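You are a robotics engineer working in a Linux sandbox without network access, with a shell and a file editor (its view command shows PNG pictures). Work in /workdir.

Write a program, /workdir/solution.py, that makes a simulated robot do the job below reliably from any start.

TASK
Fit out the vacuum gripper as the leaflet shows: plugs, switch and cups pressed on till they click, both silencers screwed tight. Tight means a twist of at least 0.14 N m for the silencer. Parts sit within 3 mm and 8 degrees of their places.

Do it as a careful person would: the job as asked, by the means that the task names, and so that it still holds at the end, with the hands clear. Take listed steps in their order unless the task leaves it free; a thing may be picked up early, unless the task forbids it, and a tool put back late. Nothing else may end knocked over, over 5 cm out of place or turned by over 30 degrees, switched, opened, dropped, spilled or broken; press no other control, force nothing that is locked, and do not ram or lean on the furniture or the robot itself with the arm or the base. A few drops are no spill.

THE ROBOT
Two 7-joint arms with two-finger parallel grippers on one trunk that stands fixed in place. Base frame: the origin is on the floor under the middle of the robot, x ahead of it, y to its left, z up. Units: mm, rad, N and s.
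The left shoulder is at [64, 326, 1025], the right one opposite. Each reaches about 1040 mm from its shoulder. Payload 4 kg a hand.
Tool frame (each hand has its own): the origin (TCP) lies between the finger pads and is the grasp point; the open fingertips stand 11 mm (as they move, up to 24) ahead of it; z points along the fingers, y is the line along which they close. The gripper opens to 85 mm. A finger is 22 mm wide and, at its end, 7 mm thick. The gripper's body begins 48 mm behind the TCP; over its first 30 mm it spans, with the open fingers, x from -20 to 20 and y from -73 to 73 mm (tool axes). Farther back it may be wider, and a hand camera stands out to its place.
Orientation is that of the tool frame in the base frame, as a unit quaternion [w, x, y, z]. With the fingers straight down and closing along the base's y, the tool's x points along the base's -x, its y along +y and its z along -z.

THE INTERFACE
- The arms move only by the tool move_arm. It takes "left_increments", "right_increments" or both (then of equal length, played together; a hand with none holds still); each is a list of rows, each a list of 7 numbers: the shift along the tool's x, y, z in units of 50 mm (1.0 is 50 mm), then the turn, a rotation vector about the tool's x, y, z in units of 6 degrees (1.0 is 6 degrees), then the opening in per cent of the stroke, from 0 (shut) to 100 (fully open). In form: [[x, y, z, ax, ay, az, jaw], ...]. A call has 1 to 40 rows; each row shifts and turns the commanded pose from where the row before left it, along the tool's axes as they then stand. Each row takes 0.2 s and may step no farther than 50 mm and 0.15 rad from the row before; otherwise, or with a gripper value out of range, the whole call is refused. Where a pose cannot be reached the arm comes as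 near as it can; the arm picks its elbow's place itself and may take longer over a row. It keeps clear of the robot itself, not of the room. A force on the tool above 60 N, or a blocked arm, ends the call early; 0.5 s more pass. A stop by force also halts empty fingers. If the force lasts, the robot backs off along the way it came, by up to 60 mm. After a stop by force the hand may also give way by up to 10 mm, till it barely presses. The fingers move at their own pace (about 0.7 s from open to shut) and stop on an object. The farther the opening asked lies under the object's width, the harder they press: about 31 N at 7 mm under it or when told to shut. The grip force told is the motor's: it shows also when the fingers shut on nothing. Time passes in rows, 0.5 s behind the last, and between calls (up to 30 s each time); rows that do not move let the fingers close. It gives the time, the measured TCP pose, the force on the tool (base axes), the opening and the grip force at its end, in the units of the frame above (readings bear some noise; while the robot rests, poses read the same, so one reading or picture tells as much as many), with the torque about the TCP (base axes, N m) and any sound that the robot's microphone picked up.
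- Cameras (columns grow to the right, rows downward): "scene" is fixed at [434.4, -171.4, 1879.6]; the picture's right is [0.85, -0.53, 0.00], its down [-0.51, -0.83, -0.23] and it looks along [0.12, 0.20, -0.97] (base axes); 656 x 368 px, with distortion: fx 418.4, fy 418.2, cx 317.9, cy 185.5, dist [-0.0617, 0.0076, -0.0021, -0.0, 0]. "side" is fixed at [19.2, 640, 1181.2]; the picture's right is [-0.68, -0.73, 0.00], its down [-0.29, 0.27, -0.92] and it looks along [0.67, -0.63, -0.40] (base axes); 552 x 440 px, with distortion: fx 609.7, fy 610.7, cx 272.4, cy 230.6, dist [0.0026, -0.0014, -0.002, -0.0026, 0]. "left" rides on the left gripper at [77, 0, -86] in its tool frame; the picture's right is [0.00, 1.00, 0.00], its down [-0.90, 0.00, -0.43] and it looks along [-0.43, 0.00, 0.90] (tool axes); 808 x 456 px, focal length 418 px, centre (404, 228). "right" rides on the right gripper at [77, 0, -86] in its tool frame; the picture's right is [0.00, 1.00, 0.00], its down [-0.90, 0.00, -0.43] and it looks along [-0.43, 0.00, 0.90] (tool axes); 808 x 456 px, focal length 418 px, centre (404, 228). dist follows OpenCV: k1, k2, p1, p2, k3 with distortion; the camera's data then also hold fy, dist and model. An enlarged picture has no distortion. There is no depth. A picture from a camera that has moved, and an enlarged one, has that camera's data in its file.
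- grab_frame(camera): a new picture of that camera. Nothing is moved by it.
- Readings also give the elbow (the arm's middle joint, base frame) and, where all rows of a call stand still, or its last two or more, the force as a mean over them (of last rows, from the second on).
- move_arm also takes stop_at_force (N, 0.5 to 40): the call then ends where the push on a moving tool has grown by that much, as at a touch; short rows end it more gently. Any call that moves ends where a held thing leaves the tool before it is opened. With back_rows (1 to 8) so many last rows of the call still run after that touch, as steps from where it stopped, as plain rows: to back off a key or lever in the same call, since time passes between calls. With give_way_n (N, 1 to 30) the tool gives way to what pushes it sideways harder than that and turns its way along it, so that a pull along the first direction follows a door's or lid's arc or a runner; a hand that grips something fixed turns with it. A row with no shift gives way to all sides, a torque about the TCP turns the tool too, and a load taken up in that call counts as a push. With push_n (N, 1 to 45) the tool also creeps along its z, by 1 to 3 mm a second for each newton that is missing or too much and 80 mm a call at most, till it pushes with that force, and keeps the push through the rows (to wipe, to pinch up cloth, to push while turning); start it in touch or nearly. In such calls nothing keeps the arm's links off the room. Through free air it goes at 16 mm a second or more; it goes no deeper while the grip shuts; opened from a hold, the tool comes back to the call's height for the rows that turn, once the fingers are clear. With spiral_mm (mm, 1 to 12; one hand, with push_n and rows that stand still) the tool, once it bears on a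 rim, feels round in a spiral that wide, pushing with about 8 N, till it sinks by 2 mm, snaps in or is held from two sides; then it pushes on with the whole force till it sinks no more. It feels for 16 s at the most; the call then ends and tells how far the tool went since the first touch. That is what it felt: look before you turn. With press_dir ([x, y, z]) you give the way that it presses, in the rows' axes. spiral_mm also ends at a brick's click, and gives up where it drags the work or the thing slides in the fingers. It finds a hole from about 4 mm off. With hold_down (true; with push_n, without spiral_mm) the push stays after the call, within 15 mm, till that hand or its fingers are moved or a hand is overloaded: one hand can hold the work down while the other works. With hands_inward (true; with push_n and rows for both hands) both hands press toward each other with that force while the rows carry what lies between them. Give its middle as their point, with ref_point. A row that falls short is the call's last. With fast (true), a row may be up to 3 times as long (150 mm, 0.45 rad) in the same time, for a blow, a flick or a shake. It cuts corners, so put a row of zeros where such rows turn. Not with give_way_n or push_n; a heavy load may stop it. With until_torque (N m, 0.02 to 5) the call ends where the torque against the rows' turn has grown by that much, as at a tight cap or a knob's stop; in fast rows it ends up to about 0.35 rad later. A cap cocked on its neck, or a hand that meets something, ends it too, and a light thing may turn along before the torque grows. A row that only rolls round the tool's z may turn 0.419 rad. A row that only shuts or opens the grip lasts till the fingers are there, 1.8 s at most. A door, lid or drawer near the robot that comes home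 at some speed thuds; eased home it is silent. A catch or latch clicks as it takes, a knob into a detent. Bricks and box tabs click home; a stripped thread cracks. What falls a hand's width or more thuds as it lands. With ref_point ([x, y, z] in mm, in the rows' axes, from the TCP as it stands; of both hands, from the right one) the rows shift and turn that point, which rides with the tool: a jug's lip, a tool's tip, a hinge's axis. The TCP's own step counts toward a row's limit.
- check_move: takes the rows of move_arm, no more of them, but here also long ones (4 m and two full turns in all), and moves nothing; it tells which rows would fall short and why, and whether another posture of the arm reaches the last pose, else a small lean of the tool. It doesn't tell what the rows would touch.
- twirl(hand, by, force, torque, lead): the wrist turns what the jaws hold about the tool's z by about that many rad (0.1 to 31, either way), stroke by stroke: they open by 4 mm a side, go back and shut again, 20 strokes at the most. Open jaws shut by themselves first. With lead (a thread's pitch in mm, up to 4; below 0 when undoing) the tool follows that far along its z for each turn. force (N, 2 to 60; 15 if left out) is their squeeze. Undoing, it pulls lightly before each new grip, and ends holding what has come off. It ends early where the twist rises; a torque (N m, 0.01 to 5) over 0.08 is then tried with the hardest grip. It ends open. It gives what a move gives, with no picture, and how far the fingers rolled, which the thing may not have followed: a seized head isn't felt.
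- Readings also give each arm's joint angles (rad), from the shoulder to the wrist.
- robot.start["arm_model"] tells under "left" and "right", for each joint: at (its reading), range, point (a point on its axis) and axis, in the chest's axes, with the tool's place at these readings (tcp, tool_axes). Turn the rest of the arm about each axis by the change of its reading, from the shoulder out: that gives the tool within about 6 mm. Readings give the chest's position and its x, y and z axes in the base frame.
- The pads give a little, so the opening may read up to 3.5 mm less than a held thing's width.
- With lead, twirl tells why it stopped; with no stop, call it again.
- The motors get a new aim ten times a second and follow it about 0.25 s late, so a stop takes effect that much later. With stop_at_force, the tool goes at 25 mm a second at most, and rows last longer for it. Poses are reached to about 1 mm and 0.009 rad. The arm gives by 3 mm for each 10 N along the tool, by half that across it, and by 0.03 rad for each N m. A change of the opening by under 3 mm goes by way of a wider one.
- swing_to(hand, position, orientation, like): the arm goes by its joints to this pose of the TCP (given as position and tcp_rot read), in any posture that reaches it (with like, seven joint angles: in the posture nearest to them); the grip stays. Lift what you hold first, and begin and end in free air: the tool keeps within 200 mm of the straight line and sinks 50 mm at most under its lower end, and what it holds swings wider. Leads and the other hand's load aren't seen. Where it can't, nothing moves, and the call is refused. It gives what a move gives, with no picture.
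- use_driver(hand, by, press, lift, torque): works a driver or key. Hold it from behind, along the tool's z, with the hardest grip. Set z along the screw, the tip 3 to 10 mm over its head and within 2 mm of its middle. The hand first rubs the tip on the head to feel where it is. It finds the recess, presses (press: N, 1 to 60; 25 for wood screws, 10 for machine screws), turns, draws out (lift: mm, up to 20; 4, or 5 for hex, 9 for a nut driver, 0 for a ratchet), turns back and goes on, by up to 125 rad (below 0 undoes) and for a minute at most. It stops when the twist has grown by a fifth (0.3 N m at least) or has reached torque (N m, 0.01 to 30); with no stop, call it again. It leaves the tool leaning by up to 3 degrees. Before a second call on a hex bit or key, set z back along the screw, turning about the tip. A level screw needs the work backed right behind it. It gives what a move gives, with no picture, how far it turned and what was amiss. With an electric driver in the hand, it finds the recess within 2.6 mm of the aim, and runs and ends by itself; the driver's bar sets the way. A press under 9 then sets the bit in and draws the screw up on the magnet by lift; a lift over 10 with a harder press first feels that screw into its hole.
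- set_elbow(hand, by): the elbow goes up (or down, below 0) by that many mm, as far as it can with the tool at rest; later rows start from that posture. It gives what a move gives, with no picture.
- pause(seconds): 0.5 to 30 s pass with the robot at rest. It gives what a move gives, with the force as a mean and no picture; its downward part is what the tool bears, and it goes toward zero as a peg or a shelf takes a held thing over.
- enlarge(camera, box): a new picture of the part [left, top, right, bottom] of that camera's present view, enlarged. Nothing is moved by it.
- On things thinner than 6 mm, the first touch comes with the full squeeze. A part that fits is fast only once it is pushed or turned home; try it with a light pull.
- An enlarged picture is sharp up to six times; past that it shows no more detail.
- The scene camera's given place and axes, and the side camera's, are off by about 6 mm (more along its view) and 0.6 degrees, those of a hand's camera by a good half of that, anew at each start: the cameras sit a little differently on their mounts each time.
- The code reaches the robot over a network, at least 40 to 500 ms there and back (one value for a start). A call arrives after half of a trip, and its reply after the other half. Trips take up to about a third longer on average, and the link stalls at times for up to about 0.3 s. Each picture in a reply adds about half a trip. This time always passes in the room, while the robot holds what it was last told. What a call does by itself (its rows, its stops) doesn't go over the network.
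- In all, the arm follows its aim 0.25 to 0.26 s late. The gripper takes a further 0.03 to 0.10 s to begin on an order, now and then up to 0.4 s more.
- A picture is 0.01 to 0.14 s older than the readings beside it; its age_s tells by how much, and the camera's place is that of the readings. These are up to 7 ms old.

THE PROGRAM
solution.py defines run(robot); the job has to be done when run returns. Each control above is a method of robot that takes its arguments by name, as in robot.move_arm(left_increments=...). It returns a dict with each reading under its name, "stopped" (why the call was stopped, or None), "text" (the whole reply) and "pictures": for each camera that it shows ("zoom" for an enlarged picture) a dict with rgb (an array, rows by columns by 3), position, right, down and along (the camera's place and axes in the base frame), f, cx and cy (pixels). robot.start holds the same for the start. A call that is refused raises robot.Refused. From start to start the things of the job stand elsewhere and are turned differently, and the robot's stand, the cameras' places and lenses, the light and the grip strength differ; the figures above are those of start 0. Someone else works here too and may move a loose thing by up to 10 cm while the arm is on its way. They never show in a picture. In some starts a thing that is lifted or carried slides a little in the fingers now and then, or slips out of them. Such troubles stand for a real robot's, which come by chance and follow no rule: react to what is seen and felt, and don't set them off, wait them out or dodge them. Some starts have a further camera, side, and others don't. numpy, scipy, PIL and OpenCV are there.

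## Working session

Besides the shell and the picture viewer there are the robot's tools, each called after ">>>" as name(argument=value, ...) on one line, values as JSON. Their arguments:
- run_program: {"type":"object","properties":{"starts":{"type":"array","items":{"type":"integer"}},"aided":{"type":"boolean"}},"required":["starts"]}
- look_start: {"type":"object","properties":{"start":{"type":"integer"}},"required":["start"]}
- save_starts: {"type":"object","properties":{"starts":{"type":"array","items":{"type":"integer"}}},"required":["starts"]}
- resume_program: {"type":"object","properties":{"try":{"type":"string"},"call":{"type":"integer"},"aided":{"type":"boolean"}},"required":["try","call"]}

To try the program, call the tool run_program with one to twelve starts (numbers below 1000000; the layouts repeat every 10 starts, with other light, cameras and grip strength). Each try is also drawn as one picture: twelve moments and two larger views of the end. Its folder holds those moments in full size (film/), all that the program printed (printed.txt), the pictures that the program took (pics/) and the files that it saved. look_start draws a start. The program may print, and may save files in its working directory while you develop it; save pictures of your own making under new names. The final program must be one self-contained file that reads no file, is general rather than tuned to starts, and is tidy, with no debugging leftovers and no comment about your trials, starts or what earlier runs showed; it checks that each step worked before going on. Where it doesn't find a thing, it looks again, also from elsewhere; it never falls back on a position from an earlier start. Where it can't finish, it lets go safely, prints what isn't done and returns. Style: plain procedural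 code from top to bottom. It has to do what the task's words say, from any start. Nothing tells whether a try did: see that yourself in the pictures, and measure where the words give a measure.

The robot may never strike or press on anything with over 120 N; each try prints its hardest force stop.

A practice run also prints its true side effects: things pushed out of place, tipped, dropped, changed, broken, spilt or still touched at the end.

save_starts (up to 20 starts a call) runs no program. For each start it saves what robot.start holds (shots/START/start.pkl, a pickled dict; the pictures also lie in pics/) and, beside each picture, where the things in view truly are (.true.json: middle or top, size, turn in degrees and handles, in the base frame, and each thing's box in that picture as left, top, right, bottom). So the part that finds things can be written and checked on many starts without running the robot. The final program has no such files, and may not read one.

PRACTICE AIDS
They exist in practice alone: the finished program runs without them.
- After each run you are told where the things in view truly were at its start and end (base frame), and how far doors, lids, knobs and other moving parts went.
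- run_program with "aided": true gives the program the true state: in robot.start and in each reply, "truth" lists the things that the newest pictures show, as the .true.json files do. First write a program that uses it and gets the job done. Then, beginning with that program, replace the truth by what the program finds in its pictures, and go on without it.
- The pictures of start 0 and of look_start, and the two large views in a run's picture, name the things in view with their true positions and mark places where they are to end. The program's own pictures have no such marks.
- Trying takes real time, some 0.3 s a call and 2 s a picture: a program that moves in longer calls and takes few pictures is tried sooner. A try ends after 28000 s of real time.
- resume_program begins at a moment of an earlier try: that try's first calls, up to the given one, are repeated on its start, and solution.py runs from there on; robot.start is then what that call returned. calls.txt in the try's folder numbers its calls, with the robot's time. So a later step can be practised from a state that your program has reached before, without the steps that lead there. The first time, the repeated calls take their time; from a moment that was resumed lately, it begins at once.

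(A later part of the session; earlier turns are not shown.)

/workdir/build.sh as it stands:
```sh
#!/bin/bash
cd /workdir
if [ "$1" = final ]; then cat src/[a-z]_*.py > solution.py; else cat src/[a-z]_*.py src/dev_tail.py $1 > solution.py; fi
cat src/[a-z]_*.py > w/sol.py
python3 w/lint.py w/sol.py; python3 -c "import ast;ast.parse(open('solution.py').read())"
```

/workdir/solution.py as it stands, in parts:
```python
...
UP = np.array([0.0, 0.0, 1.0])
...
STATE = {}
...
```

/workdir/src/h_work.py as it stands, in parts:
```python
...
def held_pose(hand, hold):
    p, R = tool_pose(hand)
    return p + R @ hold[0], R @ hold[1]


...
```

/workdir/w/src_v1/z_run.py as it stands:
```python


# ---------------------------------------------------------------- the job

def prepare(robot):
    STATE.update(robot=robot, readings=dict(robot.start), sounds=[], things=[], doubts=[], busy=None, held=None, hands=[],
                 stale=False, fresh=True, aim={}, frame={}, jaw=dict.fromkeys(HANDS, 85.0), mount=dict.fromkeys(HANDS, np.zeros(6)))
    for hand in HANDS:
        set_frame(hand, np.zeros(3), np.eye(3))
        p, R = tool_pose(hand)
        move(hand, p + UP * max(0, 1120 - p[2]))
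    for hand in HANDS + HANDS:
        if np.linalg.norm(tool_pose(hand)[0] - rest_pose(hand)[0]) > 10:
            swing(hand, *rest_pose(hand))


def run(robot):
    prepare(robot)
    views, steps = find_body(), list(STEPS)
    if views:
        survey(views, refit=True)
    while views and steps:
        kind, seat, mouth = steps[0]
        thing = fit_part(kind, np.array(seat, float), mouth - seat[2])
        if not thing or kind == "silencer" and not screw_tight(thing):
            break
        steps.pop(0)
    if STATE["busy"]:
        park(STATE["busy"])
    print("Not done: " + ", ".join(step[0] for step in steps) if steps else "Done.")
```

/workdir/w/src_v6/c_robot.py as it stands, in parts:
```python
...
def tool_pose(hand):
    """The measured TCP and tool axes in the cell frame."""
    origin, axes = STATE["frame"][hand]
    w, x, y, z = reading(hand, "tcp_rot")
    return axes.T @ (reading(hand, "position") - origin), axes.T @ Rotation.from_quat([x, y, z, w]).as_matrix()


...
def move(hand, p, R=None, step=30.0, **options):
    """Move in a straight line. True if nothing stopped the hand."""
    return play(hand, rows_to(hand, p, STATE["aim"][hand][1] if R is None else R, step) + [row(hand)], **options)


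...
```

```bash
cd /workdir && cat src/h_work.py src/z_run.py
```

```text
# ---------------------------------------------------------------- taking a part

def forget(thing):
    """A part isn't where it was thought to be: the table has to be looked over anew."""
    STATE["things"] = [other for other in STATE["things"] if other is not thing]
    STATE["stale"] = True
    if STATE["held"] is thing:
        STATE["held"] = None


def among_others(view, thing):
    """The view, knowing what else may hide this thing."""
    others = [other for other in STATE["things"] if other is not thing and other is not STATE["held"]]
    furniture = [block(*limits) for limits in FURNITURE if TABLE < limits[5] < 300]
    near = [other for other in others if other["kind"] in PARTS and np.linalg.norm(other["p"] - thing["p"]) < 120]
    return behind(view, furniture + MODELS["body"]["solids"] + solids_of(near + [other for other in others if other["kind"] in NESTS]))


def neighbours_stay(view, thing):
    """Whether the other loose things round this one still stand where they were."""
    return all(stays(other, [among_others(view, other)]) for other in STATE["things"] if other is not thing and not other["in_seat"]
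               and np.linalg.norm(other["p"] - thing["p"]) < (180 if other["kind"] in PARTS else 400))


def turned_round(view, kind, p, R):
    """Whether this is a switch whose lettering shows at the other end of its display."""
    ends = np.array([(square_grid(3, 0.5) + [x, 0, 36]) @ R.T + p for x in (8, -8)])
    if kind != "switch" or R[:, 2] @ unit(view["c"] - ends.mean((0, 1))) < 0.25 or in_sight(view, ends).mean() < 0.9:
        return False
    lettered, blank = look_up(view["soft"], project(view, ends)).mean((1, 2))
    return blank > lettered + 1200


def found_again(view, thing, must_show):
    """Correct a loose part's pose from a view; it may turn out to point or rest another way. False if it isn't there."""
    view, kind = among_others(view, thing), thing["kind"]
    if scores(kind, [view], thing["p"], thing["R"])[1][0] < 0.3 and not must_show:
        return True
    rough, shifts = rough_view(view, thing["p"], 1.5), square_grid(9, 1)

    def fitted(turn):
        trials = []
        for a in (0, 0.08, -0.08, 0.16, -0.16, 0.28, -0.28) if len(headings(kind, thing["R"])) > 1 else (0,):
            R = rot_z(turn + a) @ thing["R"]
            p = middle_of(thing) - R @ MODELS[kind]["middle"]
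            score = scores(kind, [rough], p, R, shifts)[0] - 0.005 * np.linalg.norm(shifts, axis=1)
            trials.append(refined(dict(thing, p=p + shifts[score.argmax()], R=R), [view], (6, 4, 3, 2)))
        return max(trials, key=lambda trial: trial["score"])

    seen = fitted(0)
    sideways_on = abs(thing["R"][:, 2] @ unit(view["c"] - middle_of(thing))) < 0.7
    if abs(thing["R"][2, 2]) < 0.9 and kind != "sleeve" and sideways_on:
        reverse = fitted(np.pi)
        seen = reverse if reverse["score"] > seen["score"] + 0.01 and min(reverse["sight"], seen["sight"]) > 0.8 else seen
    if must_show and seen["score"] < 0.6 and not thing["in_seat"]:
        others = [refined(part_near(kind, way, [view], middle_of(thing), 14), [view], (6, 4, 3, 2)) for way in resting_ways(kind)]
        other = max(others, key=lambda trial: trial["score"])
        seen = other if other["score"] > max(seen["score"] + 0.15, 0.55) and other["sight"] > 0.7 else seen
    if seen["score"] < 0.25 or seen["sight"] < 0.2:
        STATE["missed"].append(thing)
        return False
    thing.update(p=seen["p"], R=seen["R"] @ rot_z(np.pi * turned_round(view, kind, seen["p"], seen["R"])))
    return True


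def leave(hand, way):
    """Take the hand out along the part of this way that lies above it."""
    STATE["aim"][hand] = (tool_pose(hand)[0], STATE["aim"][hand][1])
    return follow(hand, [pose for pose in way if pose[0][2] > tool_pose(hand)[0][2]], step=15)


def note_blocked(access):
    """The hand met something on its way to a part: other ways are to be favoured, after a new look."""
    STATE["blocked"].append((access["p"], access["R"]))
    STATE["stale"] = True


def reach_for(plan):
    """Bring the open fingers round a part, looking at it twice on the way. True if they are there."""
    hand, thing, grip, access = plan["hand"], plan["thing"], plan["grip"], plan["pick"]
    way, spin, balls = access["way"], thing["R"].T @ access["part_axes"], hand_balls(access["opening"])
    outward = unit(way[0][0] - access["p"])
    height = (MODELS[thing["kind"]]["points"] @ thing["R"][2]).max() + thing["p"][2]
    lowest = moved_balls(balls, access["p"], access["R"])[:, 2].min()
    above = outward * min((height + 6 - lowest) / outward[2], np.linalg.norm(way[0][0] - access["p"]))
    for close in (False, True):
        view = take_view(hand, middle_of(thing), 110) if close else take_view(hand)
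        if not (found_again(view, thing, close) and (close or STATE["fresh"] or neighbours_stay(view, thing))):
            STATE["doubts"].append(view)
            STATE["stale"] = True
            return False
        p, R = tool_for(thing["p"], thing["R"] @ spin, grip["hold"])
        if np.linalg.norm(rotvec(R @ access["R"].T)) > 0.6:
            return False
        if np.linalg.norm(p - access["p"]) > 2.5 and clearance(hand, p, R, balls, obstacles(thing)) < least_room() - 0.7:
            return False
        if not close and not follow(hand, way[-2::-1] + [(p + above, R)], stop_at_force=8):
            note_blocked(access)
            return False
    settle(hand, p + above, R, 1.2)
    if move(hand, p, R, step=4, stop_at_force=8):
        settle(hand, p, R, 1.5)
    if np.linalg.norm(tool_pose(hand)[0] - p) > 3:
        note_blocked(access)
        return False
    return True


def pick(plan):
    """Take a part as planned, and lift it. True if the hand holds it."""
    hand, thing, grip, access = plan["hand"], plan["thing"], plan["grip"], plan["pick"]
    spin = thing["R"].T @ access["part_axes"]
    set_jaw(hand, access["opening"])
    if not travel(hand, *access["way"][-1]):
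        STATE["stale"] = True
        return False
    if not reach_for(plan):
        leave(hand, access["way"])
        return False
    STATE.update(fresh=False, doubts=[])
    if abs(set_jaw(hand, 0) - grip["width"]) < 3.5:
        p, R = tool_pose(hand)
        pivot = rotvec(R.T @ thing["R"] @ spin @ grip["hold"][1].T)[1]
        foot = (thing["p"] - p) @ R * [1, 0, 1] + grip["hold"][0] * [0, 1, 0]
        thing.update(hold=(foot, rot_y(pivot) @ grip["hold"][1]), width=grip["width"], in_seat=False)
        STATE["held"] = thing
        note_edges(hand, look_at_held(hand))
        lifted = leave(hand, [(at + p - access["p"], axes) for at, axes in access["way"]])
        if lifted or not holding(hand):
            return still_held(hand)
    set_jaw(hand, access["opening"])
    leave(hand, access["way"])
    STATE["missed"].append(thing)
    forget(thing)
    return False


def still_held(hand):
    """Whether the part is still in the fingers; if not, the hand opens and rises."""
    if holding(hand):
        return True
    if STATE["held"]:
        forget(STATE["held"])
        p, R = tool_pose(hand)
        if p[0] < 280:
            leave(hand, [(np.r_[p[:2], CRUISE + 30], R)])
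        set_jaw(hand, 40)
    return False


def held_pose(hand, hold):
    p, R = tool_pose(hand)
    return p + R @ hold[0], R @ hold[1]


def look_at_held(hand):
    call("pause", seconds=0.5)
    return take_view(hand, held_pose(hand, STATE["held"]["hold"])[0] + 5 * UP, 100)


def note_edges(hand, view):
    """Remember the clearest edges on the held part: their points in the camera's axes, and their normals in the picture."""
    held, rough = STATE["held"], shrunk(view, 1.5)
    if turned_round(view, held["kind"], *held_pose(hand, held["hold"])):
        held["hold"] = (held["hold"][0], held["hold"][1] @ rot_z(np.pi))
    (p, R), shape = held_pose(hand, held["hold"]), MODELS[held["kind"]]["shape"]
    layers, low, _ = draw_shape(rough, shape, p, R)
    layers = cv2.dilate(layers, np.ones((3, 3)))
    pixels = np.argwhere(layers >= 0)[:, ::-1] + low
    depths = np.array([(R @ part["points"].mean(0) + p - view["c"]) @ view["C"][:, 2] - 6 for part in shape])[layers[layers >= 0]]
    points = np.c_[(pixels - rough["centre"]) / rough["f"], np.ones(len(pixels))] * depths[:, None]
    edges = unpacked(edge_field(rough))[pixels[:, 1], pixels[:, 0]] * (rough["cover"][pixels[:, 1], pixels[:, 0], None] < 999)
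    strength, angle = np.linalg.norm(edges, axis=1), np.arctan2(edges[:, 1], edges[:, 0]) / 2
    order = np.argsort(-strength)[:(strength > 0.3).sum()]
    order = order[np.sort(np.unique(pixels[order] // 3, axis=0, return_index=True)[1])]
    chosen = np.r_[order[np.abs(angle[order]) > 0.7][:55], order[np.abs(angle[order]) <= 0.7][:35]]
    held["edges"] = points[chosen], np.c_[np.cos(angle[chosen]), np.sin(angle[chosen])]


def check_hold(hand, view):
    """See whether the held part has slid up or down in the fingers since its edges were noted, and correct its hold."""
    held = STATE["held"]
    (points, normals), rises = held["edges"], np.arange(-18, 10, 0.25)
    if len(points) < 20:
        return
    score, seen = edges_along(shrunk(view, 1.5), points @ view["C"].T + view["c"], normals, np.outer(rises, UP))
    score *= np.sqrt(seen)
    if score.max() > max(score[np.abs(rises) < 0.8].max() + 0.15, 0.45):
        rise = rises[score.argmax()] * UP
        held.update(hold=(held["hold"][0] + rise @ tool_pose(hand)[1], held["hold"][1]), edges=(points + rise @ view["C"], normals))


def body_shift(view, in_front):
    """How far the body seems to lie from its place in this view."""
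    view = behind(view, solids_of(in_front + [thing for thing in STATE["things"] if thing["mounted"]]))
    x, _ = fit_edges(MODELS["body"]["shape"], [view], lambda x: (np.r_[x, 0], np.eye(3)), [1.5, 1.5], (9, 6, 4, 3, 2))
    return np.r_[x, 0]


def bring(hand, goal, hover):
    """Carry the held part to that height over a pose, and see there how it sits. Gives the way of access and the view."""
    held = STATE["held"]
    for _ in range(3):
        turns = easiest_turns(hand, held["kind"], *goal, held["hold"])
        access = best_access(hand, held["kind"], goal[0], turns, held, obstacles())
        if not access or not travel(hand, *access["way"][-1]) or not still_held(hand):
            break
        outward = unit(access["way"][0][0] - access["p"])
        follow(hand, access["way"][-2::-1] + [(access["p"] + outward * hover / outward[2], access["R"])], stop_at_force=5)
        if not still_held(hand):
            break
        view = look_at_held(hand)
        check_hold(hand, view)
        p, R = tool_for(goal[0], access["part_axes"], held["hold"])
        lower = np.r_[(p - access["p"])[:2], min(0, p[2] - access["p"][2])]
        if np.linalg.norm(lower) < 2 and np.linalg.norm(rotvec(R @ access["R"].T)) < 0.06:
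            return dict(access, p=p, R=R), view
        leave(hand, access["way"])
    still_held(hand)
    return None, None


# ---------------------------------------------------------------- putting a part down or in

def ease_off(hand):
    """Give way till the tool bears next to nothing."""
    for _ in range(4):
        push = force(hand)
        if np.linalg.norm(push) < 2.5:
            break
        nudge(hand, push / [5, 5, 3.5])


def let_go(hand, opening):
    ease_off(hand)
    set_jaw(hand, opening)
    STATE["held"] = None


def set_down(hand, goals):
    """Set the held part down on the table, in the first of these poses that the hand can reach."""
    thing = STATE["held"]
    for goal in goals:
        access, _ = bring(hand, goal, 20)
        if not STATE["held"]:
            return
        if access:
            if move(hand, access["p"] + 4 * UP, access["R"], step=4, stop_at_force=4):
                move(hand, access["p"] - 8 * UP, step=0.8, stop_at_force=2.5)
            if still_held(hand):
                p, R = held_pose(hand, thing["hold"])
                let_go(hand, access["opening"])
                thing.update(p=np.r_[p[:2], resting_place(thing["kind"], goal[1], p, TABLE)[2]], R=access["part_axes"])
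                leave(hand, access["way"])
            return
    for spot, bearing in free_spots(thing, 560, 12):
        if np.isfinite(strain(hand, spot, tool_axes(bearing, 0))) and travel(hand, spot + 170 * UP, tool_axes(bearing, 0)):
            move(hand, spot, step=4, stop_at_force=4)
            break
    let_go(hand, thing["width"] + 14)
    nudge(hand, UP * max(0, CRUISE + 30 - tool_pose(hand)[0][2]))
    forget(thing)


def clicked():
    """Whether the last click heard was that of a part going home."""
    clicks = [sound for sound in STATE["sounds"] if "snap" in sound or "click" in sound or "pop" in sound]
    return bool(clicks) and "pop" not in clicks[-1]


def entered(height, depth):
    return height < depth - min(5, depth / 2)


def press_down(hand, p, depth):
    """Press the held part down its seat in small steps, giving way sideways. Gives the tool's height over p."""
    part, free = PARTS[STATE["held"]["kind"]], 0
    for _ in range(40):
        push, height = force(hand), tool_pose(hand)[0][2] - p[2]
        most = 3 if not part["clicks"] and abs(height) < 1.5 else part["press"] if entered(height, depth) else min(part["press"], 9)
        if clicked() or not holding(hand) or height < -8 or push[2] > most:
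            break
        free = free + 1 if np.linalg.norm(push) < 2.5 else 0
        if free > 2 and height > 4:
            nudge(hand, -height * UP, step=1.5, stop_at_force=4)
            free = 0
        else:
            nudge(hand, np.r_[push[:2] / 10 * (np.linalg.norm(push[:2]) > 2), -2.2 if 4 < push[2] < most - 8 else -1.2])
    return tool_pose(hand)[0][2] - p[2]


def caught(hand):
    """Whether a seat holds the held part from both sides: then the hand can't follow a shift to and fro."""
    side, places = STATE["aim"][hand][1][:, 1], []
    for shift in (3 * side + UP, -6 * side, 3 * side - UP):
        nudge(hand, shift)
        places.append(tool_pose(hand)[0] @ side)
    return places[0] - places[1] < 3.5


def press_home(hand, p, R, depth):
    """Lower the held part into its seat, which is that deep, till the tool is at p. Gives "home", "part way" or None.

    A part that should click, but wasn't heard to, is tried with a light pull.
    """
    clicks = PARTS[STATE["held"]["kind"]]["clicks"]
    STATE["sounds"] = []
    if move(hand, p + (depth + 3) * UP, R, step=3, stop_at_force=5):
        settle(hand, p + (depth + 3) * UP, R, 0.6)
        move(hand, p, step=1.5, stop_at_force=4)
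    for feel_round in (True, False):
        height = press_down(hand, p, depth)
        if not holding(hand):
            break
        if clicked() if clicks else abs(height) < 1.5:
            return "home"
        ease_off(hand)
        if not clicks and abs(height) < 3.5 or entered(height, depth) and caught(hand):
            return "home" if clicks and abs(height) < 1.5 and not nudge(hand, 4 * UP, step=0.5, stop_at_force=6) else "part way"
        if feel_round:
            play(hand, [row(hand)] * 2, push_n=8, spiral_mm=4, press_dir=(-R[2]).tolist())
            STATE["aim"][hand] = (tool_pose(hand)[0], R)
    return None


def seat_held(hand, seat, depth):
    """Get the held part into its seat. Gives the way of access, and how far the part went."""
    thing = STATE["held"]
    for _ in range(2):
        access, view = bring(hand, (seat, np.eye(3)), depth + PARTS[thing["kind"]].get("hover", 12))
        if not access:
            break
        p, R = held_pose(hand, thing["hold"])
        p, R = tool_for(seat + body_shift(view, [dict(thing, p=p, R=R)]), access["part_axes"], thing["hold"])
        reached = press_home(hand, p, R, depth)
        if reached:
            return access, reached
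        ease_off(hand)
        leave(hand, access["way"])
        if not still_held(hand):
            break
    return None, None


def height_in_seat(hand, kind, seat, depth):
    """How high over its seat a part of this kind is seen to sit there; None if there is none."""
    thing = new_thing(kind, seat, np.eye(3))
    view = take_view(hand, seat + 20 * UP, 120)
    rises = np.arange(-2.5, depth + 1, 0.5)
    shift = body_shift(view, [thing])
    beside = [other for other in STATE["things"] if other["mounted"] and np.linalg.norm((other["p"] - seat)[:2]) > 1]
    view = behind(view, MODELS["body"]["solids"] + solids_of(beside))
    score, _ = scores(kind, [view], seat + shift, np.eye(3), np.outer(rises, UP))
    return rises[score.argmax()] if score.max() > 0.3 else None


def note_in_seat(hand, kind, seat, depth):
    """Look for a part in this seat. Gives it, if there is one, and adds it to the known things."""
    rise = height_in_seat(hand, kind, seat, depth)
    if rise is None:
        return None
    STATE["things"].append(dict(new_thing(kind, seat + max(rise, 0) * UP, np.eye(3)), in_seat=True))
    return STATE["things"][-1]


def mount(hand, seat, depth):
    """Put the held part in its seat, let go, and look at it. Gives it, if it is home; else it may be left loose in the seat."""
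    kind = STATE["held"]["kind"]
    access, reached = seat_held(hand, seat, depth)
    if not reached:
        return None
    forget(STATE["held"])
    let_go(hand, access["opening"])
    nudge(hand, 30 * UP, step=8)
    thing = note_in_seat(hand, kind, seat, depth)
    leave(hand, access["way"])
    STATE["stale"] = not thing
    if thing and thing["p"][2] - seat[2] < (5 if reached == "home" else 0 if PARTS[kind]["clicks"] else 2.6):
        thing.update(p=seat, mounted=True)
        return thing
    return None


def look_anew(kind, seat, depth, seat_tried):
    """Find all loose things again; one may have stayed in the seat."""
    STATE["things"] = [thing for thing in STATE["things"] if thing["mounted"] or not thing["in_seat"]]
    hand = seat_tried and aim_camera(STATE["hands"], seat, seat + [0, -110, 200])
    if hand:
        note_in_seat(hand, kind, seat, depth)
    survey(STATE["doubts"])
    STATE.update(stale=False, fresh=True)


def fit_part(kind, seat, depth):
    """Get a part of this kind into its seat. Gives it, or None."""
    seat_tried = False
    for _ in range(20):
        if STATE["stale"]:
            look_anew(kind, seat, depth, seat_tried)
        plan = plan_somehow(kind, seat)
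        if not plan:
            doubtful = [thing for thing in loose_parts() if thing["kind"] == kind and merit(thing) < SURE]
            if STATE["fresh"] and not doubtful:
                return None
            STATE["missed"] += 2 * doubtful
            STATE["stale"] = True
        elif pick(plan):
            seat_tried |= plan["to_seat"]
            thing = plan["to_seat"] and mount(plan["hand"], seat, depth)
            if thing:
                return thing
            if STATE["held"]:
                set_down(plan["hand"], itertools.chain([] if plan["to_seat"] else [plan["goal"]], upright_goals(STATE["held"])))
    return None


# ---------------------------------------------------------------- screwing

def twist(hand, centre):
    """The torque against a clockwise turn about the upright through centre."""
    torque = STATE["frame"][hand][1].T @ reading(hand, "wrist_torque")
    return (torque + np.cross(tool_pose(hand)[0] - centre, force(hand)) / 1000)[2]


def turn_about(hand, centre, angle, lead=0.0, **options):
    """Turn the hand about the upright through centre, rising by lead for each full turn. True if nothing stopped it."""
    p, R = STATE["aim"][hand]
    rows = []
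    for a in np.linspace(0, angle, 1 + int(np.ceil(abs(angle) / 0.135)))[1:]:
        rows += rows_to(hand, centre + rot_z(a) @ (p - centre) + UP * lead * a / (2 * np.pi), rot_z(a) @ R)
    return play(hand, rows + [row(hand)], **options)


def turn_till_tight(plan, centre):
    """Turn the silencer at centre stroke by stroke, and in small steps once the twist rises. True if it got tight."""
    hand, grip = plan["hand"], plan["grip"]
    turned, small_steps, firm_steps = 0.0, 0, 0
    for _ in range(30):
        p, R = tool_for(centre - UP * min(THREAD, PITCH * turned / (2 * np.pi)), rot_z(plan["first"]), grip["hold"])
        if turned > 45 or not move(hand, p, R, step=4, stop_at_force=10):
            return False
        settle(hand, p, R, 1.0)
        if abs(set_jaw(hand, 0) - grip["width"]) > 3.5:
            return False
        angle = 0.0
        for _ in range(60):
            if small_steps:
                small_steps -= 1
                turn_about(hand, centre, -0.035)
            elif not turn_about(hand, centre, angle - plan["sweep"], PITCH, until_torque=0.11):
                small_steps = 24
            load = twist(hand, centre)
            firm_steps += load > FIRM
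            if load > TIGHT or firm_steps > 8:
                return True
            small_steps = max(small_steps, 8 * (load > 0.1))
            angle = (0.5 - rotvec(STATE["aim"][hand][1] @ R.T)[2]) % (2 * np.pi) - 0.5
            if angle > plan["sweep"] - 0.05:
                break
        turned += angle
        set_jaw(hand, grip["width"] + 10)
        turn_about(hand, centre, angle)
    return False


def screw_tight(thing):
    """Screw a silencer down. True if it is tight, and is seen to have sunk by its thread."""
    plan = plan_strokes(thing)
    if not plan:
        return False
    hand, seat = plan["hand"], thing["p"]
    set_jaw(hand, plan["grip"]["width"] + 10)
    if not travel(hand, *plan["way"][-1]):
        return False
    p, R = tool_for(seat, rot_z(plan["first"]), plan["grip"]["hold"])
    move(hand, p + 25 * UP, R, stop_at_force=8)
    tight = turn_till_tight(plan, seat + body_shift(take_view(hand, seat + 20 * UP, 120), []))
    set_jaw(hand, plan["grip"]["width"] + 10)
    p, R = tool_pose(hand)
    leave(hand, [(p + 30 * UP, R)])
    thing["p"] = seat - THREAD * UP
    rise = height_in_seat(hand, "silencer", thing["p"], THREAD + 3)
    leave(hand, [(np.r_[p[:2], plan["way"][-1][0][2]], R)])
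    return tight and (rise is None or rise < THREAD - 1.2)


# ---------------------------------------------------------------- the job

def clear_the_view():
    """Raise both hands to their resting places."""
    for hand in HANDS:
        set_frame(hand, np.zeros(3), np.eye(3))
        p, R = tool_pose(hand)
        move(hand, p + UP * max(0, 1120 - p[2]))
    for hand in HANDS + HANDS:
        if np.linalg.norm(tool_pose(hand)[0] - rest_pose(hand)[0]) > 10:
            swing(hand, *rest_pose(hand))


def work(steps):
    """Take the steps in order, striking each off when it is done."""
    while steps:
        kind, seat, mouth = steps[0]
        thing = fit_part(kind, np.array(seat, float), mouth - seat[2])
        if not thing or kind == "silencer" and not screw_tight(thing):
            return
        steps.pop(0)


def do_job(steps):
    clear_the_view()
    views = find_body()
    if views:
        survey(views, refit=True)
        work(steps)


def wind_up():
    """Put down what is still held, and take the hand out of the way."""
    hand = STATE["busy"]
    if STATE["held"]:
        set_down(hand, upright_goals(STATE["held"]))
    elif hand and tool_pose(hand)[0][2] < CRUISE:
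        set_jaw(hand, min(reading(hand, "opening") + 10, 85))
        nudge(hand, UP * (CRUISE - tool_pose(hand)[0][2]), step=8, stop_at_force=10)
    if hand:
        park(hand)


def run(robot):
    STATE.update(robot=robot, readings=dict(robot.start), sounds=[], things=[], doubts=[], missed=[], blocked=[],
                 busy=None, held=None, hands=[], allowance=0, stale=False, fresh=True, aim={}, frame={},
                 jaw=dict.fromkeys(HANDS, 85.0), mount=dict.fromkeys(HANDS, np.zeros(6)))
    steps = list(STEPS)
    for stage in (lambda: do_job(steps), wind_up):
        try:
            stage()
        except Exception as error:
            print("Had to break off:", repr(error))
    print("Not done: " + ", ".join(step[0] for step in steps) if steps else "Done.")
```

```bash
cd /workdir && cp -r src w/src_v7pre && python3 - <<'E'
import re
def sub(f,a,b):
    s=open(f).read(); assert s.count(a)==1,(f,a,s.count(a)); open(f,'w').write(s.replace(a,b))
sub('src/c_robot.py','''    origin, axes = STATE["frame"][hand]
    upper = axes.T @ rot_z''','''    upper = STATE["frame"][hand][1].T @ rot_z''')
sub('src/h_work.py','''                p, R = held_pose(hand, thing["hold"])
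                let_go''','''                p = held_pose(hand, thing["hold"])[0]
                let_go''')
sub('src/z_run.py','''        p, R = tool_pose(hand)
        move(hand, p + UP''','''        p = tool_pose(hand)[0]
        move(hand, p + UP''')
E
./build.sh final; cp -r src w/src_v7; cp solution.py w/solution_v7.py; tail -15 solution.py; grep -n "open(\|pickle\|truth" solution.py; wc -l solution.py
```

```text
longest line 151
    if hand:
        park(hand)


def run(robot):
    STATE.update(robot=robot, readings=dict(robot.start), sounds=[], things=[], doubts=[], missed=[], blocked=[],
                 busy=None, held=None, hands=[], allowance=0, stale=False, fresh=True, aim={}, frame={},
                 jaw=dict.fromkeys(HANDS, 85.0), mount=dict.fromkeys(HANDS, np.zeros(6)))
    steps = list(STEPS)
    for stage in (lambda: do_job(steps), wind_up):
        try:
            stage()
        except Exception as error:
            print("Had to break off:", repr(error))
    print("Not done: " + ", ".join(step[0] for step in steps) if steps else "Done.")
2012 solution.py
```

>>> run_program(starts=[210,211,212,213,214,215,216,217,218,219])

```text
start 210: the program ran to its end; ended at 1535 s after 766 calls; force stops 0; side effects: none; picture: runs/027_start210/film.png
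truly, at the start (base frame, mm): spacer sleeve middle [688.0, 297.0, 755.0], turned 65.0 degrees; spacer sleeve middle [630.0, 328.0, 755.0], turned 55.0 degrees; spacer sleeve middle [607.0, -173.0, 755.0], turned 137.0 degrees; spacer sleeve middle [516.0, 10.0, 755.0], turned -23.0 degrees; pump cartridge middle [581.0, 74.0, 766.0], turned 176.0 degrees; locating pin middle [848.0, 184.0, 763.0], turned 99.0 degrees; pump cartridge middle [588.0, 268.0, 766.0], turned 94.0 degrees; locating pin middle [593.0, 8.0, 763.0], turned -176.0 degrees; suction cup middle [579.0, 202.0, 757.0], turned 97.0 degrees; suction cup middle [533.0, 308.0, 757.0], turned -68.0 degrees; suction cup middle [554.0, -262.0, 757.0], turned -148.0 degrees; suction cup middle [697.0, -416.0, 757.0], turned -175.0 degrees; silencer middle [565.0, 129.0, 762.0], turned -55.0 degrees; blanking plug middle [927.0, -241.0, 755.0], turned -15.0 degrees; silencer middle [603.0, -119.0, 762.0], turned 178.0 degrees; blanking plug middle [568.0, -489.0, 755.0], turned 109.0 degrees
truly, at the end (base frame, mm): spacer sleeve middle [772.0, 65.0, 805.0], turned 34.0 degrees; spacer sleeve middle [668.0, -135.0, 805.0], turned 9.0 degrees; spacer sleeve middle [772.0, -135.0, 805.0], turned 135.0 degrees; spacer sleeve middle [668.0, 64.0, 805.0], turned -24.0 degrees; pump cartridge middle [768.0, 9.0, 816.0], turned 176.0 degrees; locating pin middle [720.0, -139.0, 813.0], turned 84.0 degrees; pump cartridge middle [768.0, -51.0, 816.0], turned 95.0 degrees; locating pin middle [720.0, 68.0, 813.0], turned -161.0 degrees; suction cup middle [772.0, 65.0, 837.0], turned 82.0 degrees; suction cup middle [668.0, 65.0, 837.0], turned -98.0 degrees; suction cup middle [772.0, -135.0, 837.0],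 turned -148.0 degrees; suction cup middle [668.0, -135.0, 837.0], turned -146.0 degrees; silencer middle [768.0, -50.0, 826.0], turned -39.0 degrees; blanking plug middle [670.0, -85.0, 807.0], turned 1.0 degrees; silencer middle [768.0, 10.0, 826.0], turned -167.0 degrees; blanking plug middle [718.0, 10.0, 807.0], turned -11.0 degrees
Done.

start 211: the program ran to its end; ended at 1682 s after 798 calls; force stops 0; side effects: none; picture: runs/027_start211/film.png
truly, at the start (base frame, mm): spacer sleeve middle [713.0, -454.0, 755.0], turned -177.0 degrees; spacer sleeve middle [732.0, -172.0, 755.0], turned 10.0 degrees; spacer sleeve middle [202.0, -604.0, 755.0], turned -165.0 degrees; spacer sleeve middle [212.0, -753.0, 755.0], turned -21.0 degrees; pump cartridge middle [757.0, -375.0, 766.0], turned -174.0 degrees; locating pin middle [411.0, -370.0, 763.0], turned -120.0 degrees; pump cartridge middle [642.0, -539.0, 766.0], turned 45.0 degrees; locating pin middle [544.0, -213.0, 763.0], turned 142.0 degrees; suction cup middle [377.0, -432.0, 757.0], turned 138.0 degrees; suction cup middle [616.0, -176.0, 757.0], turned -50.0 degrees; suction cup middle [333.0, -499.0, 757.0], turned -12.0 degrees; suction cup middle [311.0, -410.0, 757.0], turned 16.0 degrees; silencer middle [801.0, -314.0, 762.0], turned -1.0 degrees; blanking plug middle [145.0, -678.0, 755.0], turned 37.0 degrees; silencer middle [251.0, -458.0, 762.0], turned 112.0 degrees; blanking plug middle [439.0, -774.0, 755.0], turned -63.0 degrees
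truly, at the end (base frame, mm): spacer sleeve middle [628.0, -465.0, 805.0], turned -162.0 degrees; spacer sleeve middle [554.0, -391.0, 805.0], turned 116.0 degrees; spacer sleeve middle [412.0, -532.0, 805.0], turned 180.0 degrees; spacer sleeve middle [485.0, -606.0, 805.0], turned 24.0 degrees; pump cartridge middle [543.0, -543.0, 816.0], turned 160.0 degrees; locating pin middle [593.0, -425.0, 813.0], turned -135.0 degrees; pump cartridge middle [585.0, -500.0, 816.0], turned 45.0 degrees; locating pin middle [446.0, -572.0, 813.0], turned 97.0 degrees; suction cup middle [627.0, -465.0, 837.0], turned 138.0 degrees; suction cup middle [554.0, -391.0, 837.0], turned -65.0 degrees; suction cup middle [486.0, -606.0, 837.0], turned -13.0 degrees; suction cup middle [412.0, -532.0, 837.0], turned 2.0 degrees; silencer middle [585.0, -501.0, 826.0], turned -16.0 degrees; blanking plug middle [550.0, -465.0, 807.0], turned 56.0 degrees; silencer middle [543.0, -543.0, 826.0], turned 113.0 degrees; blanking plug middle [449.0, -499.0, 807.0], turned -34.0 degrees
Done.

start 212: the program ran to its end; ended at 1408 s after 765 calls; force stops 0; side effects: none; picture: runs/027_start212/film.png
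truly, at the start (base frame, mm): spacer sleeve middle [773.0, 308.0, 755.0], turned 21.0 degrees; spacer sleeve middle [542.0, 278.0, 755.0], turned 0.0 degrees; spacer sleeve middle [578.0, -294.0, 755.0], turned 124.0 degrees; spacer sleeve middle [664.0, -442.0, 755.0], turned -94.0 degrees; pump cartridge middle [758.0, 190.0, 772.0], turned -134.0 degrees; locating pin middle [519.0, -12.0, 763.0], turned 87.0 degrees; pump cartridge middle [616.0, 344.0, 766.0], turned 85.0 degrees; locating pin middle [601.0, 264.0, 763.0], turned 90.0 degrees; suction cup middle [605.0, 57.0, 757.0], turned 75.0 degrees; suction cup middle [620.0, -65.0, 757.0], turned -116.0 degrees; suction cup middle [720.0, -415.0, 757.0], turned 77.0 degrees; suction cup middle [542.0, -177.0, 757.0], turned 38.0 degrees; silencer middle [539.0, 70.0, 762.0], turned 49.0 degrees; blanking plug middle [629.0, 8.0, 755.0], turned 95.0 degrees; silencer middle [805.0, -366.0, 762.0], turned 57.0 degrees; blanking plug middle [612.0, -379.0, 755.0], turned 6.0 degrees
truly, at the end (base frame, mm): spacer sleeve middle [772.0, 65.0, 805.0], turned -9.0 degrees; spacer sleeve middle [668.0, 65.0, 805.0], turned -30.0 degrees; spacer sleeve middle [772.0, -135.0, 805.0], turned 138.0 degrees; spacer sleeve middle [668.0, -135.0, 805.0], turned -76.0 degrees; pump cartridge middle [768.0, 9.0, 816.0], turned -149.0 degrees; locating pin middle [720.0, 69.0, 813.0], turned 103.0 degrees; pump cartridge middle [768.0, -50.0, 816.0], turned 26.0 degrees; locating pin middle [720.0, -139.0, 813.0], turned 92.0 degrees; suction cup middle [772.0, 65.0, 837.0], turned 75.0 degrees; suction cup middle [772.0, -135.0, 837.0], turned -116.0 degrees; suction cup middle [668.0, -135.0, 837.0], turned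 93.0 degrees; suction cup middle [668.0, 65.0, 837.0], turned 53.0 degrees; silencer middle [768.0, 10.0, 826.0], turned 50.0 degrees; blanking plug middle [670.0, -85.0, 807.0], turned 111.0 degrees; silencer middle [768.0, -50.0, 826.0], turned 72.0 degrees; blanking plug middle [718.0, 10.0, 807.0], turned 126.0 degrees
Done.

start 213: the program ran to its end; ended at 1048 s after 467 calls; force stops 0; side effects: none; picture: runs/027_start213/film.png
truly, at the start (base frame, mm): spacer sleeve middle [595.0, 175.0, 755.0], turned -68.0 degrees; spacer sleeve middle [807.0, 174.0, 755.0], turned -21.0 degrees; spacer sleeve middle [597.0, -133.0, 755.0], turned 159.0 degrees; spacer sleeve middle [530.0, -263.0, 755.0], turned -131.0 degrees; pump cartridge middle [537.0, 21.0, 766.0], turned -179.0 degrees; locating pin middle [558.0, -67.0, 763.0], turned -145.0 degrees; pump cartridge middle [602.0, 97.0, 766.0], turned -7.0 degrees; locating pin middle [642.0, 273.0, 763.0], turned -173.0 degrees; suction cup middle [567.0, -202.0, 757.0], turned 108.0 degrees; suction cup middle [589.0, 43.0, 757.0], turned 125.0 degrees; suction cup middle [820.0, -405.0, 757.0], turned 147.0 degrees; suction cup middle [554.0, -320.0, 757.0], turned -154.0 degrees; silencer middle [545.0, 210.0, 762.0], turned -105.0 degrees; blanking plug middle [662.0, -462.0, 755.0], turned -70.0 degrees; silencer middle [571.0, -513.0, 762.0], turned -107.0 degrees; blanking plug middle [570.0, -416.0, 755.0], turned 80.0 degrees
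truly, at the end (base frame, mm): spacer sleeve middle [595.0, 175.0, 755.0], turned -68.0 degrees; spacer sleeve middle [807.0, 174.0, 755.0], turned -21.0 degrees; spacer sleeve middle [597.0, -133.0, 755.0], turned 159.0 degrees; spacer sleeve middle [530.0, -263.0, 755.0], turned -131.0 degrees; pump cartridge middle [768.0, -100.0, 816.0], turned 166.0 degrees; locating pin middle [720.0, -190.0, 813.0], turned -160.0 degrees; pump cartridge middle [768.0, -40.0, 816.0], turned -37.0 degrees; locating pin middle [720.0, 19.0, 813.0], turned 156.0 degrees; suction cup middle [567.0, -202.0, 757.0], turned 108.0 degrees; suction cup middle [589.0, 43.0, 757.0], turned 125.0 degrees; suction cup middle [820.0, -405.0, 757.0], turned 147.0 degrees; suction cup middle [554.0, -320.0, 757.0], turned -154.0 degrees; silencer middle [768.0, -40.0, 826.0], turned -135.0 degrees; blanking plug middle [670.0, -135.0, 807.0], turned -26.0 degrees; silencer middle [533.0, -564.0, 762.0], turned -100.0 degrees; blanking plug middle [718.0, -40.0, 807.0], turned 155.0 degrees
Not done: silencer, sleeve, sleeve, sleeve, sleeve, cup, cup, cup, cup

start 214: the program ran to its end; ended at 1031 s after 603 calls; force stops 0; side effects: none; picture: runs/027_start214/film.png
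truly, at the start (base frame, mm): spacer sleeve middle [712.0, -186.0, 755.0], turned -2.0 degrees; spacer sleeve middle [889.0, -466.0, 755.0], turned -61.0 degrees; spacer sleeve middle [535.0, -736.0, 755.0], turned 28.0 degrees; spacer sleeve middle [442.0, -532.0, 755.0], turned 22.0 degrees; pump cartridge middle [544.0, -423.0, 766.0], turned -10.0 degrees; locating pin middle [766.0, -463.0, 763.0], turned -2.0 degrees; pump cartridge middle [565.0, -328.0, 766.0], turned -59.0 degrees; locating pin middle [792.0, -373.0, 769.0], turned 106.0 degrees; suction cup middle [646.0, -305.0, 757.0], turned -70.0 degrees; suction cup middle [501.0, -510.0, 757.0], turned -149.0 degrees; suction cup middle [408.0, -837.0, 757.0], turned 21.0 degrees; suction cup middle [387.0, -573.0, 757.0], turned 47.0 degrees; silencer middle [783.0, -280.0, 762.0], turned 144.0 degrees; blanking plug middle [435.0, -469.0, 755.0], turned -85.0 degrees; silencer middle [514.0, -847.0, 762.0], turned -109.0 degrees; blanking plug middle [327.0, -527.0, 755.0], turned -95.0 degrees
truly, at the end (base frame, mm): spacer sleeve middle [659.0, -426.0, 805.0], turned 4.0 degrees; spacer sleeve middle [518.0, -568.0, 805.0], turned -75.0 degrees; spacer sleeve middle [591.0, -641.0, 805.0], turned 43.0 degrees; spacer sleeve middle [733.0, -500.0, 805.0], turned 53.0 degrees; pump cartridge middle [691.0, -536.0, 816.0], turned -10.0 degrees; locating pin middle [699.0, -460.0, 813.0], turned -47.0 degrees; pump cartridge middle [649.0, -579.0, 816.0], turned -89.0 degrees; locating pin middle [552.0, -608.0, 813.0], turned 76.0 degrees; suction cup middle [733.0, -500.0, 837.0], turned -85.0 degrees; suction cup middle [592.0, -641.0, 837.0], turned -150.0 degrees; suction cup middle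 [518.0, -568.0, 837.0], turned 51.0 degrees; suction cup middle [660.0, -426.0, 837.0], turned 63.0 degrees; silencer middle [692.0, -536.0, 826.0], turned 130.0 degrees; blanking plug middle [555.0, -534.0, 807.0], turned -85.0 degrees; silencer middle [649.0, -578.0, 826.0], turned -94.0 degrees; blanking plug middle [656.0, -501.0, 807.0], turned -80.0 degrees
Done.

start 215: the program ran to its end; ended at 2243 s after 1029 calls; force stops 0; side effects: none; picture: runs/027_start215/film.png
truly, at the start (base frame, mm): spacer sleeve middle [384.0, -365.0, 755.0], turned 104.0 degrees; spacer sleeve middle [549.0, -180.0, 755.0], turned -89.0 degrees; spacer sleeve middle [155.0, -661.0, 755.0], turned 99.0 degrees; spacer sleeve middle [251.0, -831.0, 755.0], turned 169.0 degrees; pump cartridge middle [646.0, -114.0, 766.0], turned -111.0 degrees; locating pin middle [525.0, -265.0, 763.0], turned 15.0 degrees; pump cartridge middle [609.0, -164.0, 747.0], turned -39.0 degrees; locating pin middle [709.0, -312.0, 746.0], turned -130.0 degrees; suction cup middle [270.0, -508.0, 757.0], turned -41.0 degrees; suction cup middle [653.0, -412.0, 757.0], turned -1.0 degrees; suction cup middle [423.0, -403.0, 757.0], turned 148.0 degrees; suction cup middle [515.0, -714.0, 757.0], turned 141.0 degrees; silencer middle [703.0, -355.0, 762.0], turned -29.0 degrees; blanking plug middle [320.0, -465.0, 755.0], turned 114.0 degrees; silencer middle [367.0, -787.0, 762.0], turned 118.0 degrees; blanking plug middle [260.0, -719.0, 755.0], turned 143.0 degrees
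truly, at the end (base frame, mm): spacer sleeve middle [627.0, -464.0, 805.0], turned 103.0 degrees; spacer sleeve middle [554.0, -391.0, 805.0], turned -104.0 degrees; spacer sleeve middle [412.0, -532.0, 805.0], turned 53.0 degrees; spacer sleeve middle [486.0, -606.0, 805.0], turned 76.0 degrees; pump cartridge middle [586.0, -500.0, 816.0], turned -111.0 degrees; locating pin middle [446.0, -572.0, 813.0], turned -3.0 degrees; pump cartridge middle [543.0, -543.0, 816.0], turned -65.0 degrees; locating pin middle [593.0, -425.0, 813.0], turned -49.0 degrees; suction cup middle [412.0, -532.0, 837.0], turned -26.0 degrees; suction cup middle [627.0, -465.0, 837.0], turned -30.0 degrees; suction cup middle [554.0, -391.0, 837.0], turned 164.0 degrees; suction cup middle [486.0, -606.0, 837.0], turned 157.0 degrees; silencer middle [585.0, -501.0, 826.0], turned -45.0 degrees; blanking plug middle [449.0, -499.0, 807.0], turned 115.0 degrees; silencer middle [543.0, -543.0, 826.0], turned 149.0 degrees; blanking plug middle [550.0, -465.0, 807.0], turned -171.0 degrees
Done.

start 216: the program ran to its end; ended at 1459 s after 719 calls; force stops 0; side effects: none; picture: runs/027_start216/film.png
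truly, at the start (base frame, mm): spacer sleeve middle [430.0, -438.0, 755.0], turned 99.0 degrees; spacer sleeve middle [535.0, -274.0, 755.0], turned 158.0 degrees; spacer sleeve middle [368.0, -856.0, 755.0], turned -126.0 degrees; spacer sleeve middle [343.0, -756.0, 755.0], turned -83.0 degrees; pump cartridge middle [731.0, -439.0, 766.0], turned 113.0 degrees; locating pin middle [510.0, -680.0, 763.0], turned -133.0 degrees; pump cartridge middle [282.0, -478.0, 766.0], turned 38.0 degrees; locating pin middle [385.0, -414.0, 763.0], turned -3.0 degrees; suction cup middle [638.0, -352.0, 757.0], turned 29.0 degrees; suction cup middle [483.0, -327.0, 757.0], turned 10.0 degrees; suction cup middle [74.0, -818.0, 757.0], turned 128.0 degrees; suction cup middle [383.0, -499.0, 757.0], turned 77.0 degrees; silencer middle [645.0, -453.0, 762.0], turned -87.0 degrees; blanking plug middle [249.0, -503.0, 755.0], turned 0.0 degrees; silencer middle [301.0, -896.0, 762.0], turned 21.0 degrees; blanking plug middle [253.0, -649.0, 755.0], turned 86.0 degrees
truly, at the end (base frame, mm): spacer sleeve middle [521.0, -570.0, 805.0], turned 129.0 degrees; spacer sleeve middle [448.0, -497.0, 805.0], turned 127.0 degrees; spacer sleeve middle [307.0, -638.0, 805.0], turned -105.0 degrees; spacer sleeve middle [379.0, -712.0, 805.0], turned -10.0 degrees; pump cartridge middle [437.0, -649.0, 816.0], turned 83.0 degrees; locating pin middle [487.0, -531.0, 813.0], turned -119.0 degrees; pump cartridge middle [479.0, -607.0, 816.0], turned 39.0 degrees; locating pin middle [340.0, -678.0, 813.0], turned -34.0 degrees; suction cup middle [448.0, -497.0, 837.0], turned -1.0 degrees; suction cup middle [380.0, -712.0, 837.0], turned -35.0 degrees; suction cup middle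 [306.0, -639.0, 837.0], turned 173.0 degrees; suction cup middle [521.0, -571.0, 837.0], turned 92.0 degrees; silencer middle [479.0, -607.0, 826.0], turned -102.0 degrees; blanking plug middle [444.0, -571.0, 807.0], turned 14.0 degrees; silencer middle [437.0, -649.0, 826.0], turned 36.0 degrees; blanking plug middle [343.0, -605.0, 807.0], turned 40.0 degrees
Done.

start 217: the program ran to its end; ended at 1169 s after 565 calls; force stops 0; side effects: none; picture: runs/027_start217/film.png
truly, at the start (base frame, mm): spacer sleeve middle [637.0, -200.0, 755.0], turned 45.0 degrees; spacer sleeve middle [465.0, -279.0, 755.0], turned 9.0 degrees; spacer sleeve middle [376.0, -555.0, 755.0], turned -179.0 degrees; spacer sleeve middle [173.0, -715.0, 755.0], turned -156.0 degrees; pump cartridge middle [599.0, -374.0, 766.0], turned 159.0 degrees; locating pin middle [391.0, -484.0, 763.0], turned 117.0 degrees; pump cartridge middle [390.0, -409.0, 766.0], turned -23.0 degrees; locating pin middle [826.0, -350.0, 763.0], turned -10.0 degrees; suction cup middle [446.0, -395.0, 757.0], turned -123.0 degrees; suction cup middle [583.0, -244.0, 757.0], turned 123.0 degrees; suction cup middle [472.0, -704.0, 757.0], turned -11.0 degrees; suction cup middle [328.0, -398.0, 757.0], turned -80.0 degrees; silencer middle [646.0, -125.0, 762.0], turned 117.0 degrees; blanking plug middle [366.0, -803.0, 755.0], turned -42.0 degrees; silencer middle [237.0, -587.0, 762.0], turned -46.0 degrees; blanking plug middle [295.0, -859.0, 755.0], turned 145.0 degrees
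truly, at the end (base frame, mm): spacer sleeve middle [486.0, -606.0, 805.0], turned 0.0 degrees; spacer sleeve middle [627.0, -465.0, 805.0], turned 9.0 degrees; spacer sleeve middle [554.0, -391.0, 805.0], turned -30.0 degrees; spacer sleeve middle [412.0, -532.0, 805.0], turned -111.0 degrees; pump cartridge middle [586.0, -501.0, 816.0], turned 99.0 degrees; locating pin middle [593.0, -425.0, 813.0], turned 132.0 degrees; pump cartridge middle [543.0, -543.0, 816.0], turned -38.0 degrees; locating pin middle [446.0, -572.0, 813.0], turned -40.0 degrees; suction cup middle [627.0, -465.0, 837.0], turned -123.0 degrees; suction cup middle [554.0, -391.0, 837.0], turned 109.0 degrees; suction cup middle [486.0, -606.0, 837.0], turned 4.0 degrees; suction cup middle [412.0, -532.0, 837.0], turned -94.0 degrees; silencer middle [543.0, -543.0, 826.0], turned 103.0 degrees; blanking plug middle [449.0, -499.0, 807.0], turned -12.0 degrees; silencer middle [585.0, -501.0, 826.0], turned -2.0 degrees; blanking plug middle [550.0, -465.0, 807.0], turned -170.0 degrees
Done.

start 218: the program ran to its end; ended at 1288 s after 746 calls; force stops 0; side effects: none; picture: runs/027_start218/film.png
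truly, at the start (base frame, mm): spacer sleeve middle [542.0, -270.0, 755.0], turned 15.0 degrees; spacer sleeve middle [618.0, -549.0, 755.0], turned 33.0 degrees; spacer sleeve middle [132.0, -655.0, 755.0], turned 143.0 degrees; spacer sleeve middle [398.0, -803.0, 755.0], turned 55.0 degrees; pump cartridge middle [409.0, -480.0, 766.0], turned 76.0 degrees; locating pin middle [634.0, -305.0, 763.0], turned -143.0 degrees; pump cartridge middle [557.0, -422.0, 772.0], turned 75.0 degrees; locating pin middle [332.0, -608.0, 763.0], turned -150.0 degrees; suction cup middle [344.0, -491.0, 757.0], turned 98.0 degrees; suction cup middle [722.0, -368.0, 757.0], turned -99.0 degrees; suction cup middle [253.0, -643.0, 757.0], turned -70.0 degrees; suction cup middle [200.0, -765.0, 757.0], turned 137.0 degrees; silencer middle [439.0, -377.0, 762.0], turned -172.0 degrees; blanking plug middle [317.0, -891.0, 755.0], turned 87.0 degrees; silencer middle [135.0, -908.0, 762.0], turned -150.0 degrees; blanking plug middle [264.0, -722.0, 761.0], turned -171.0 degrees
truly, at the end (base frame, mm): spacer sleeve middle [483.0, -533.0, 805.0], turned -31.0 degrees; spacer sleeve middle [556.0, -606.0, 805.0], turned 48.0 degrees; spacer sleeve middle [342.0, -673.0, 805.0], turned 173.0 degrees; spacer sleeve middle [415.0, -747.0, 805.0], turned 114.0 degrees; pump cartridge middle [514.0, -642.0, 816.0], turned 76.0 degrees; locating pin middle [375.0, -713.0, 813.0], turned -113.0 degrees; pump cartridge middle [473.0, -684.0, 816.0], turned 45.0 degrees; locating pin middle [523.0, -567.0, 813.0], turned -135.0 degrees; suction cup middle [556.0, -606.0, 837.0], turned 97.0 degrees; suction cup middle [483.0, -532.0, 837.0], turned -39.0 degrees; suction cup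 middle [415.0, -747.0, 837.0], turned -56.0 degrees; suction cup middle [342.0, -674.0, 837.0], turned 168.0 degrees; silencer middle [515.0, -642.0, 826.0], turned 159.0 degrees; blanking plug middle [479.0, -607.0, 807.0], turned 116.0 degrees; silencer middle [472.0, -684.0, 826.0], turned -104.0 degrees; blanking plug middle [378.0, -640.0, 807.0], turned -156.0 degrees
Done.

start 219: the program ran to its end; ended at 1129 s after 663 calls; force stops 0; side effects: none; picture: runs/027_start219/film.png
truly, at the start (base frame, mm): spacer sleeve middle [649.0, -611.0, 755.0], turned -99.0 degrees; spacer sleeve middle [743.0, -194.0, 755.0], turned 33.0 degrees; spacer sleeve middle [341.0, -475.0, 755.0], turned 142.0 degrees; spacer sleeve middle [358.0, -853.0, 755.0], turned 7.0 degrees; pump cartridge middle [857.0, -303.0, 766.0], turned 76.0 degrees; locating pin middle [550.0, -370.0, 763.0], turned 102.0 degrees; pump cartridge middle [782.0, -401.0, 766.0], turned 78.0 degrees; locating pin middle [581.0, -345.0, 763.0], turned 44.0 degrees; suction cup middle [653.0, -198.0, 757.0], turned -80.0 degrees; suction cup middle [442.0, -445.0, 757.0], turned -116.0 degrees; suction cup middle [395.0, -505.0, 757.0], turned -58.0 degrees; suction cup middle [478.0, -345.0, 757.0], turned -10.0 degrees; silencer middle [666.0, -123.0, 762.0], turned -55.0 degrees; blanking plug middle [475.0, -692.0, 755.0], turned 164.0 degrees; silencer middle [311.0, -586.0, 762.0], turned -117.0 degrees; blanking plug middle [624.0, -405.0, 755.0], turned -88.0 degrees
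truly, at the end (base frame, mm): spacer sleeve middle [662.0, -500.0, 805.0], turned -69.0 degrees; spacer sleeve middle [589.0, -426.0, 805.0], turned 107.0 degrees; spacer sleeve middle [521.0, -641.0, 805.0], turned 142.0 degrees; spacer sleeve middle [448.0, -568.0, 805.0], turned 37.0 degrees; locating pin middle [628.0, -460.0, 813.0], turned 87.0 degrees; pump cartridge middle [621.0, -536.0, 816.0], turned 64.0 degrees; locating pin middle [481.0, -607.0, 813.0], turned 14.0 degrees; suction cup middle [448.0, -568.0, 837.0], turned -125.0 degrees; suction cup middle [663.0, -500.0, 837.0], turned -116.0 degrees; suction cup middle [521.0, -641.0, 837.0], turned -58.0 degrees; suction cup middle [589.0, -426.0, 837.0], turned -25.0 degrees; silencer middle [578.0, -578.0, 826.0], turned -176.0 degrees; blanking plug middle [484.0, -534.0, 807.0], turned -167.0 degrees; silencer middle [621.0, -536.0, 826.0], turned -87.0 degrees; blanking plug middle [585.0, -501.0, 807.0], turned -148.0 degrees; vacuum switch middle [531.0, -493.0, 810.0], turned -135.0 degrees
Done.
```

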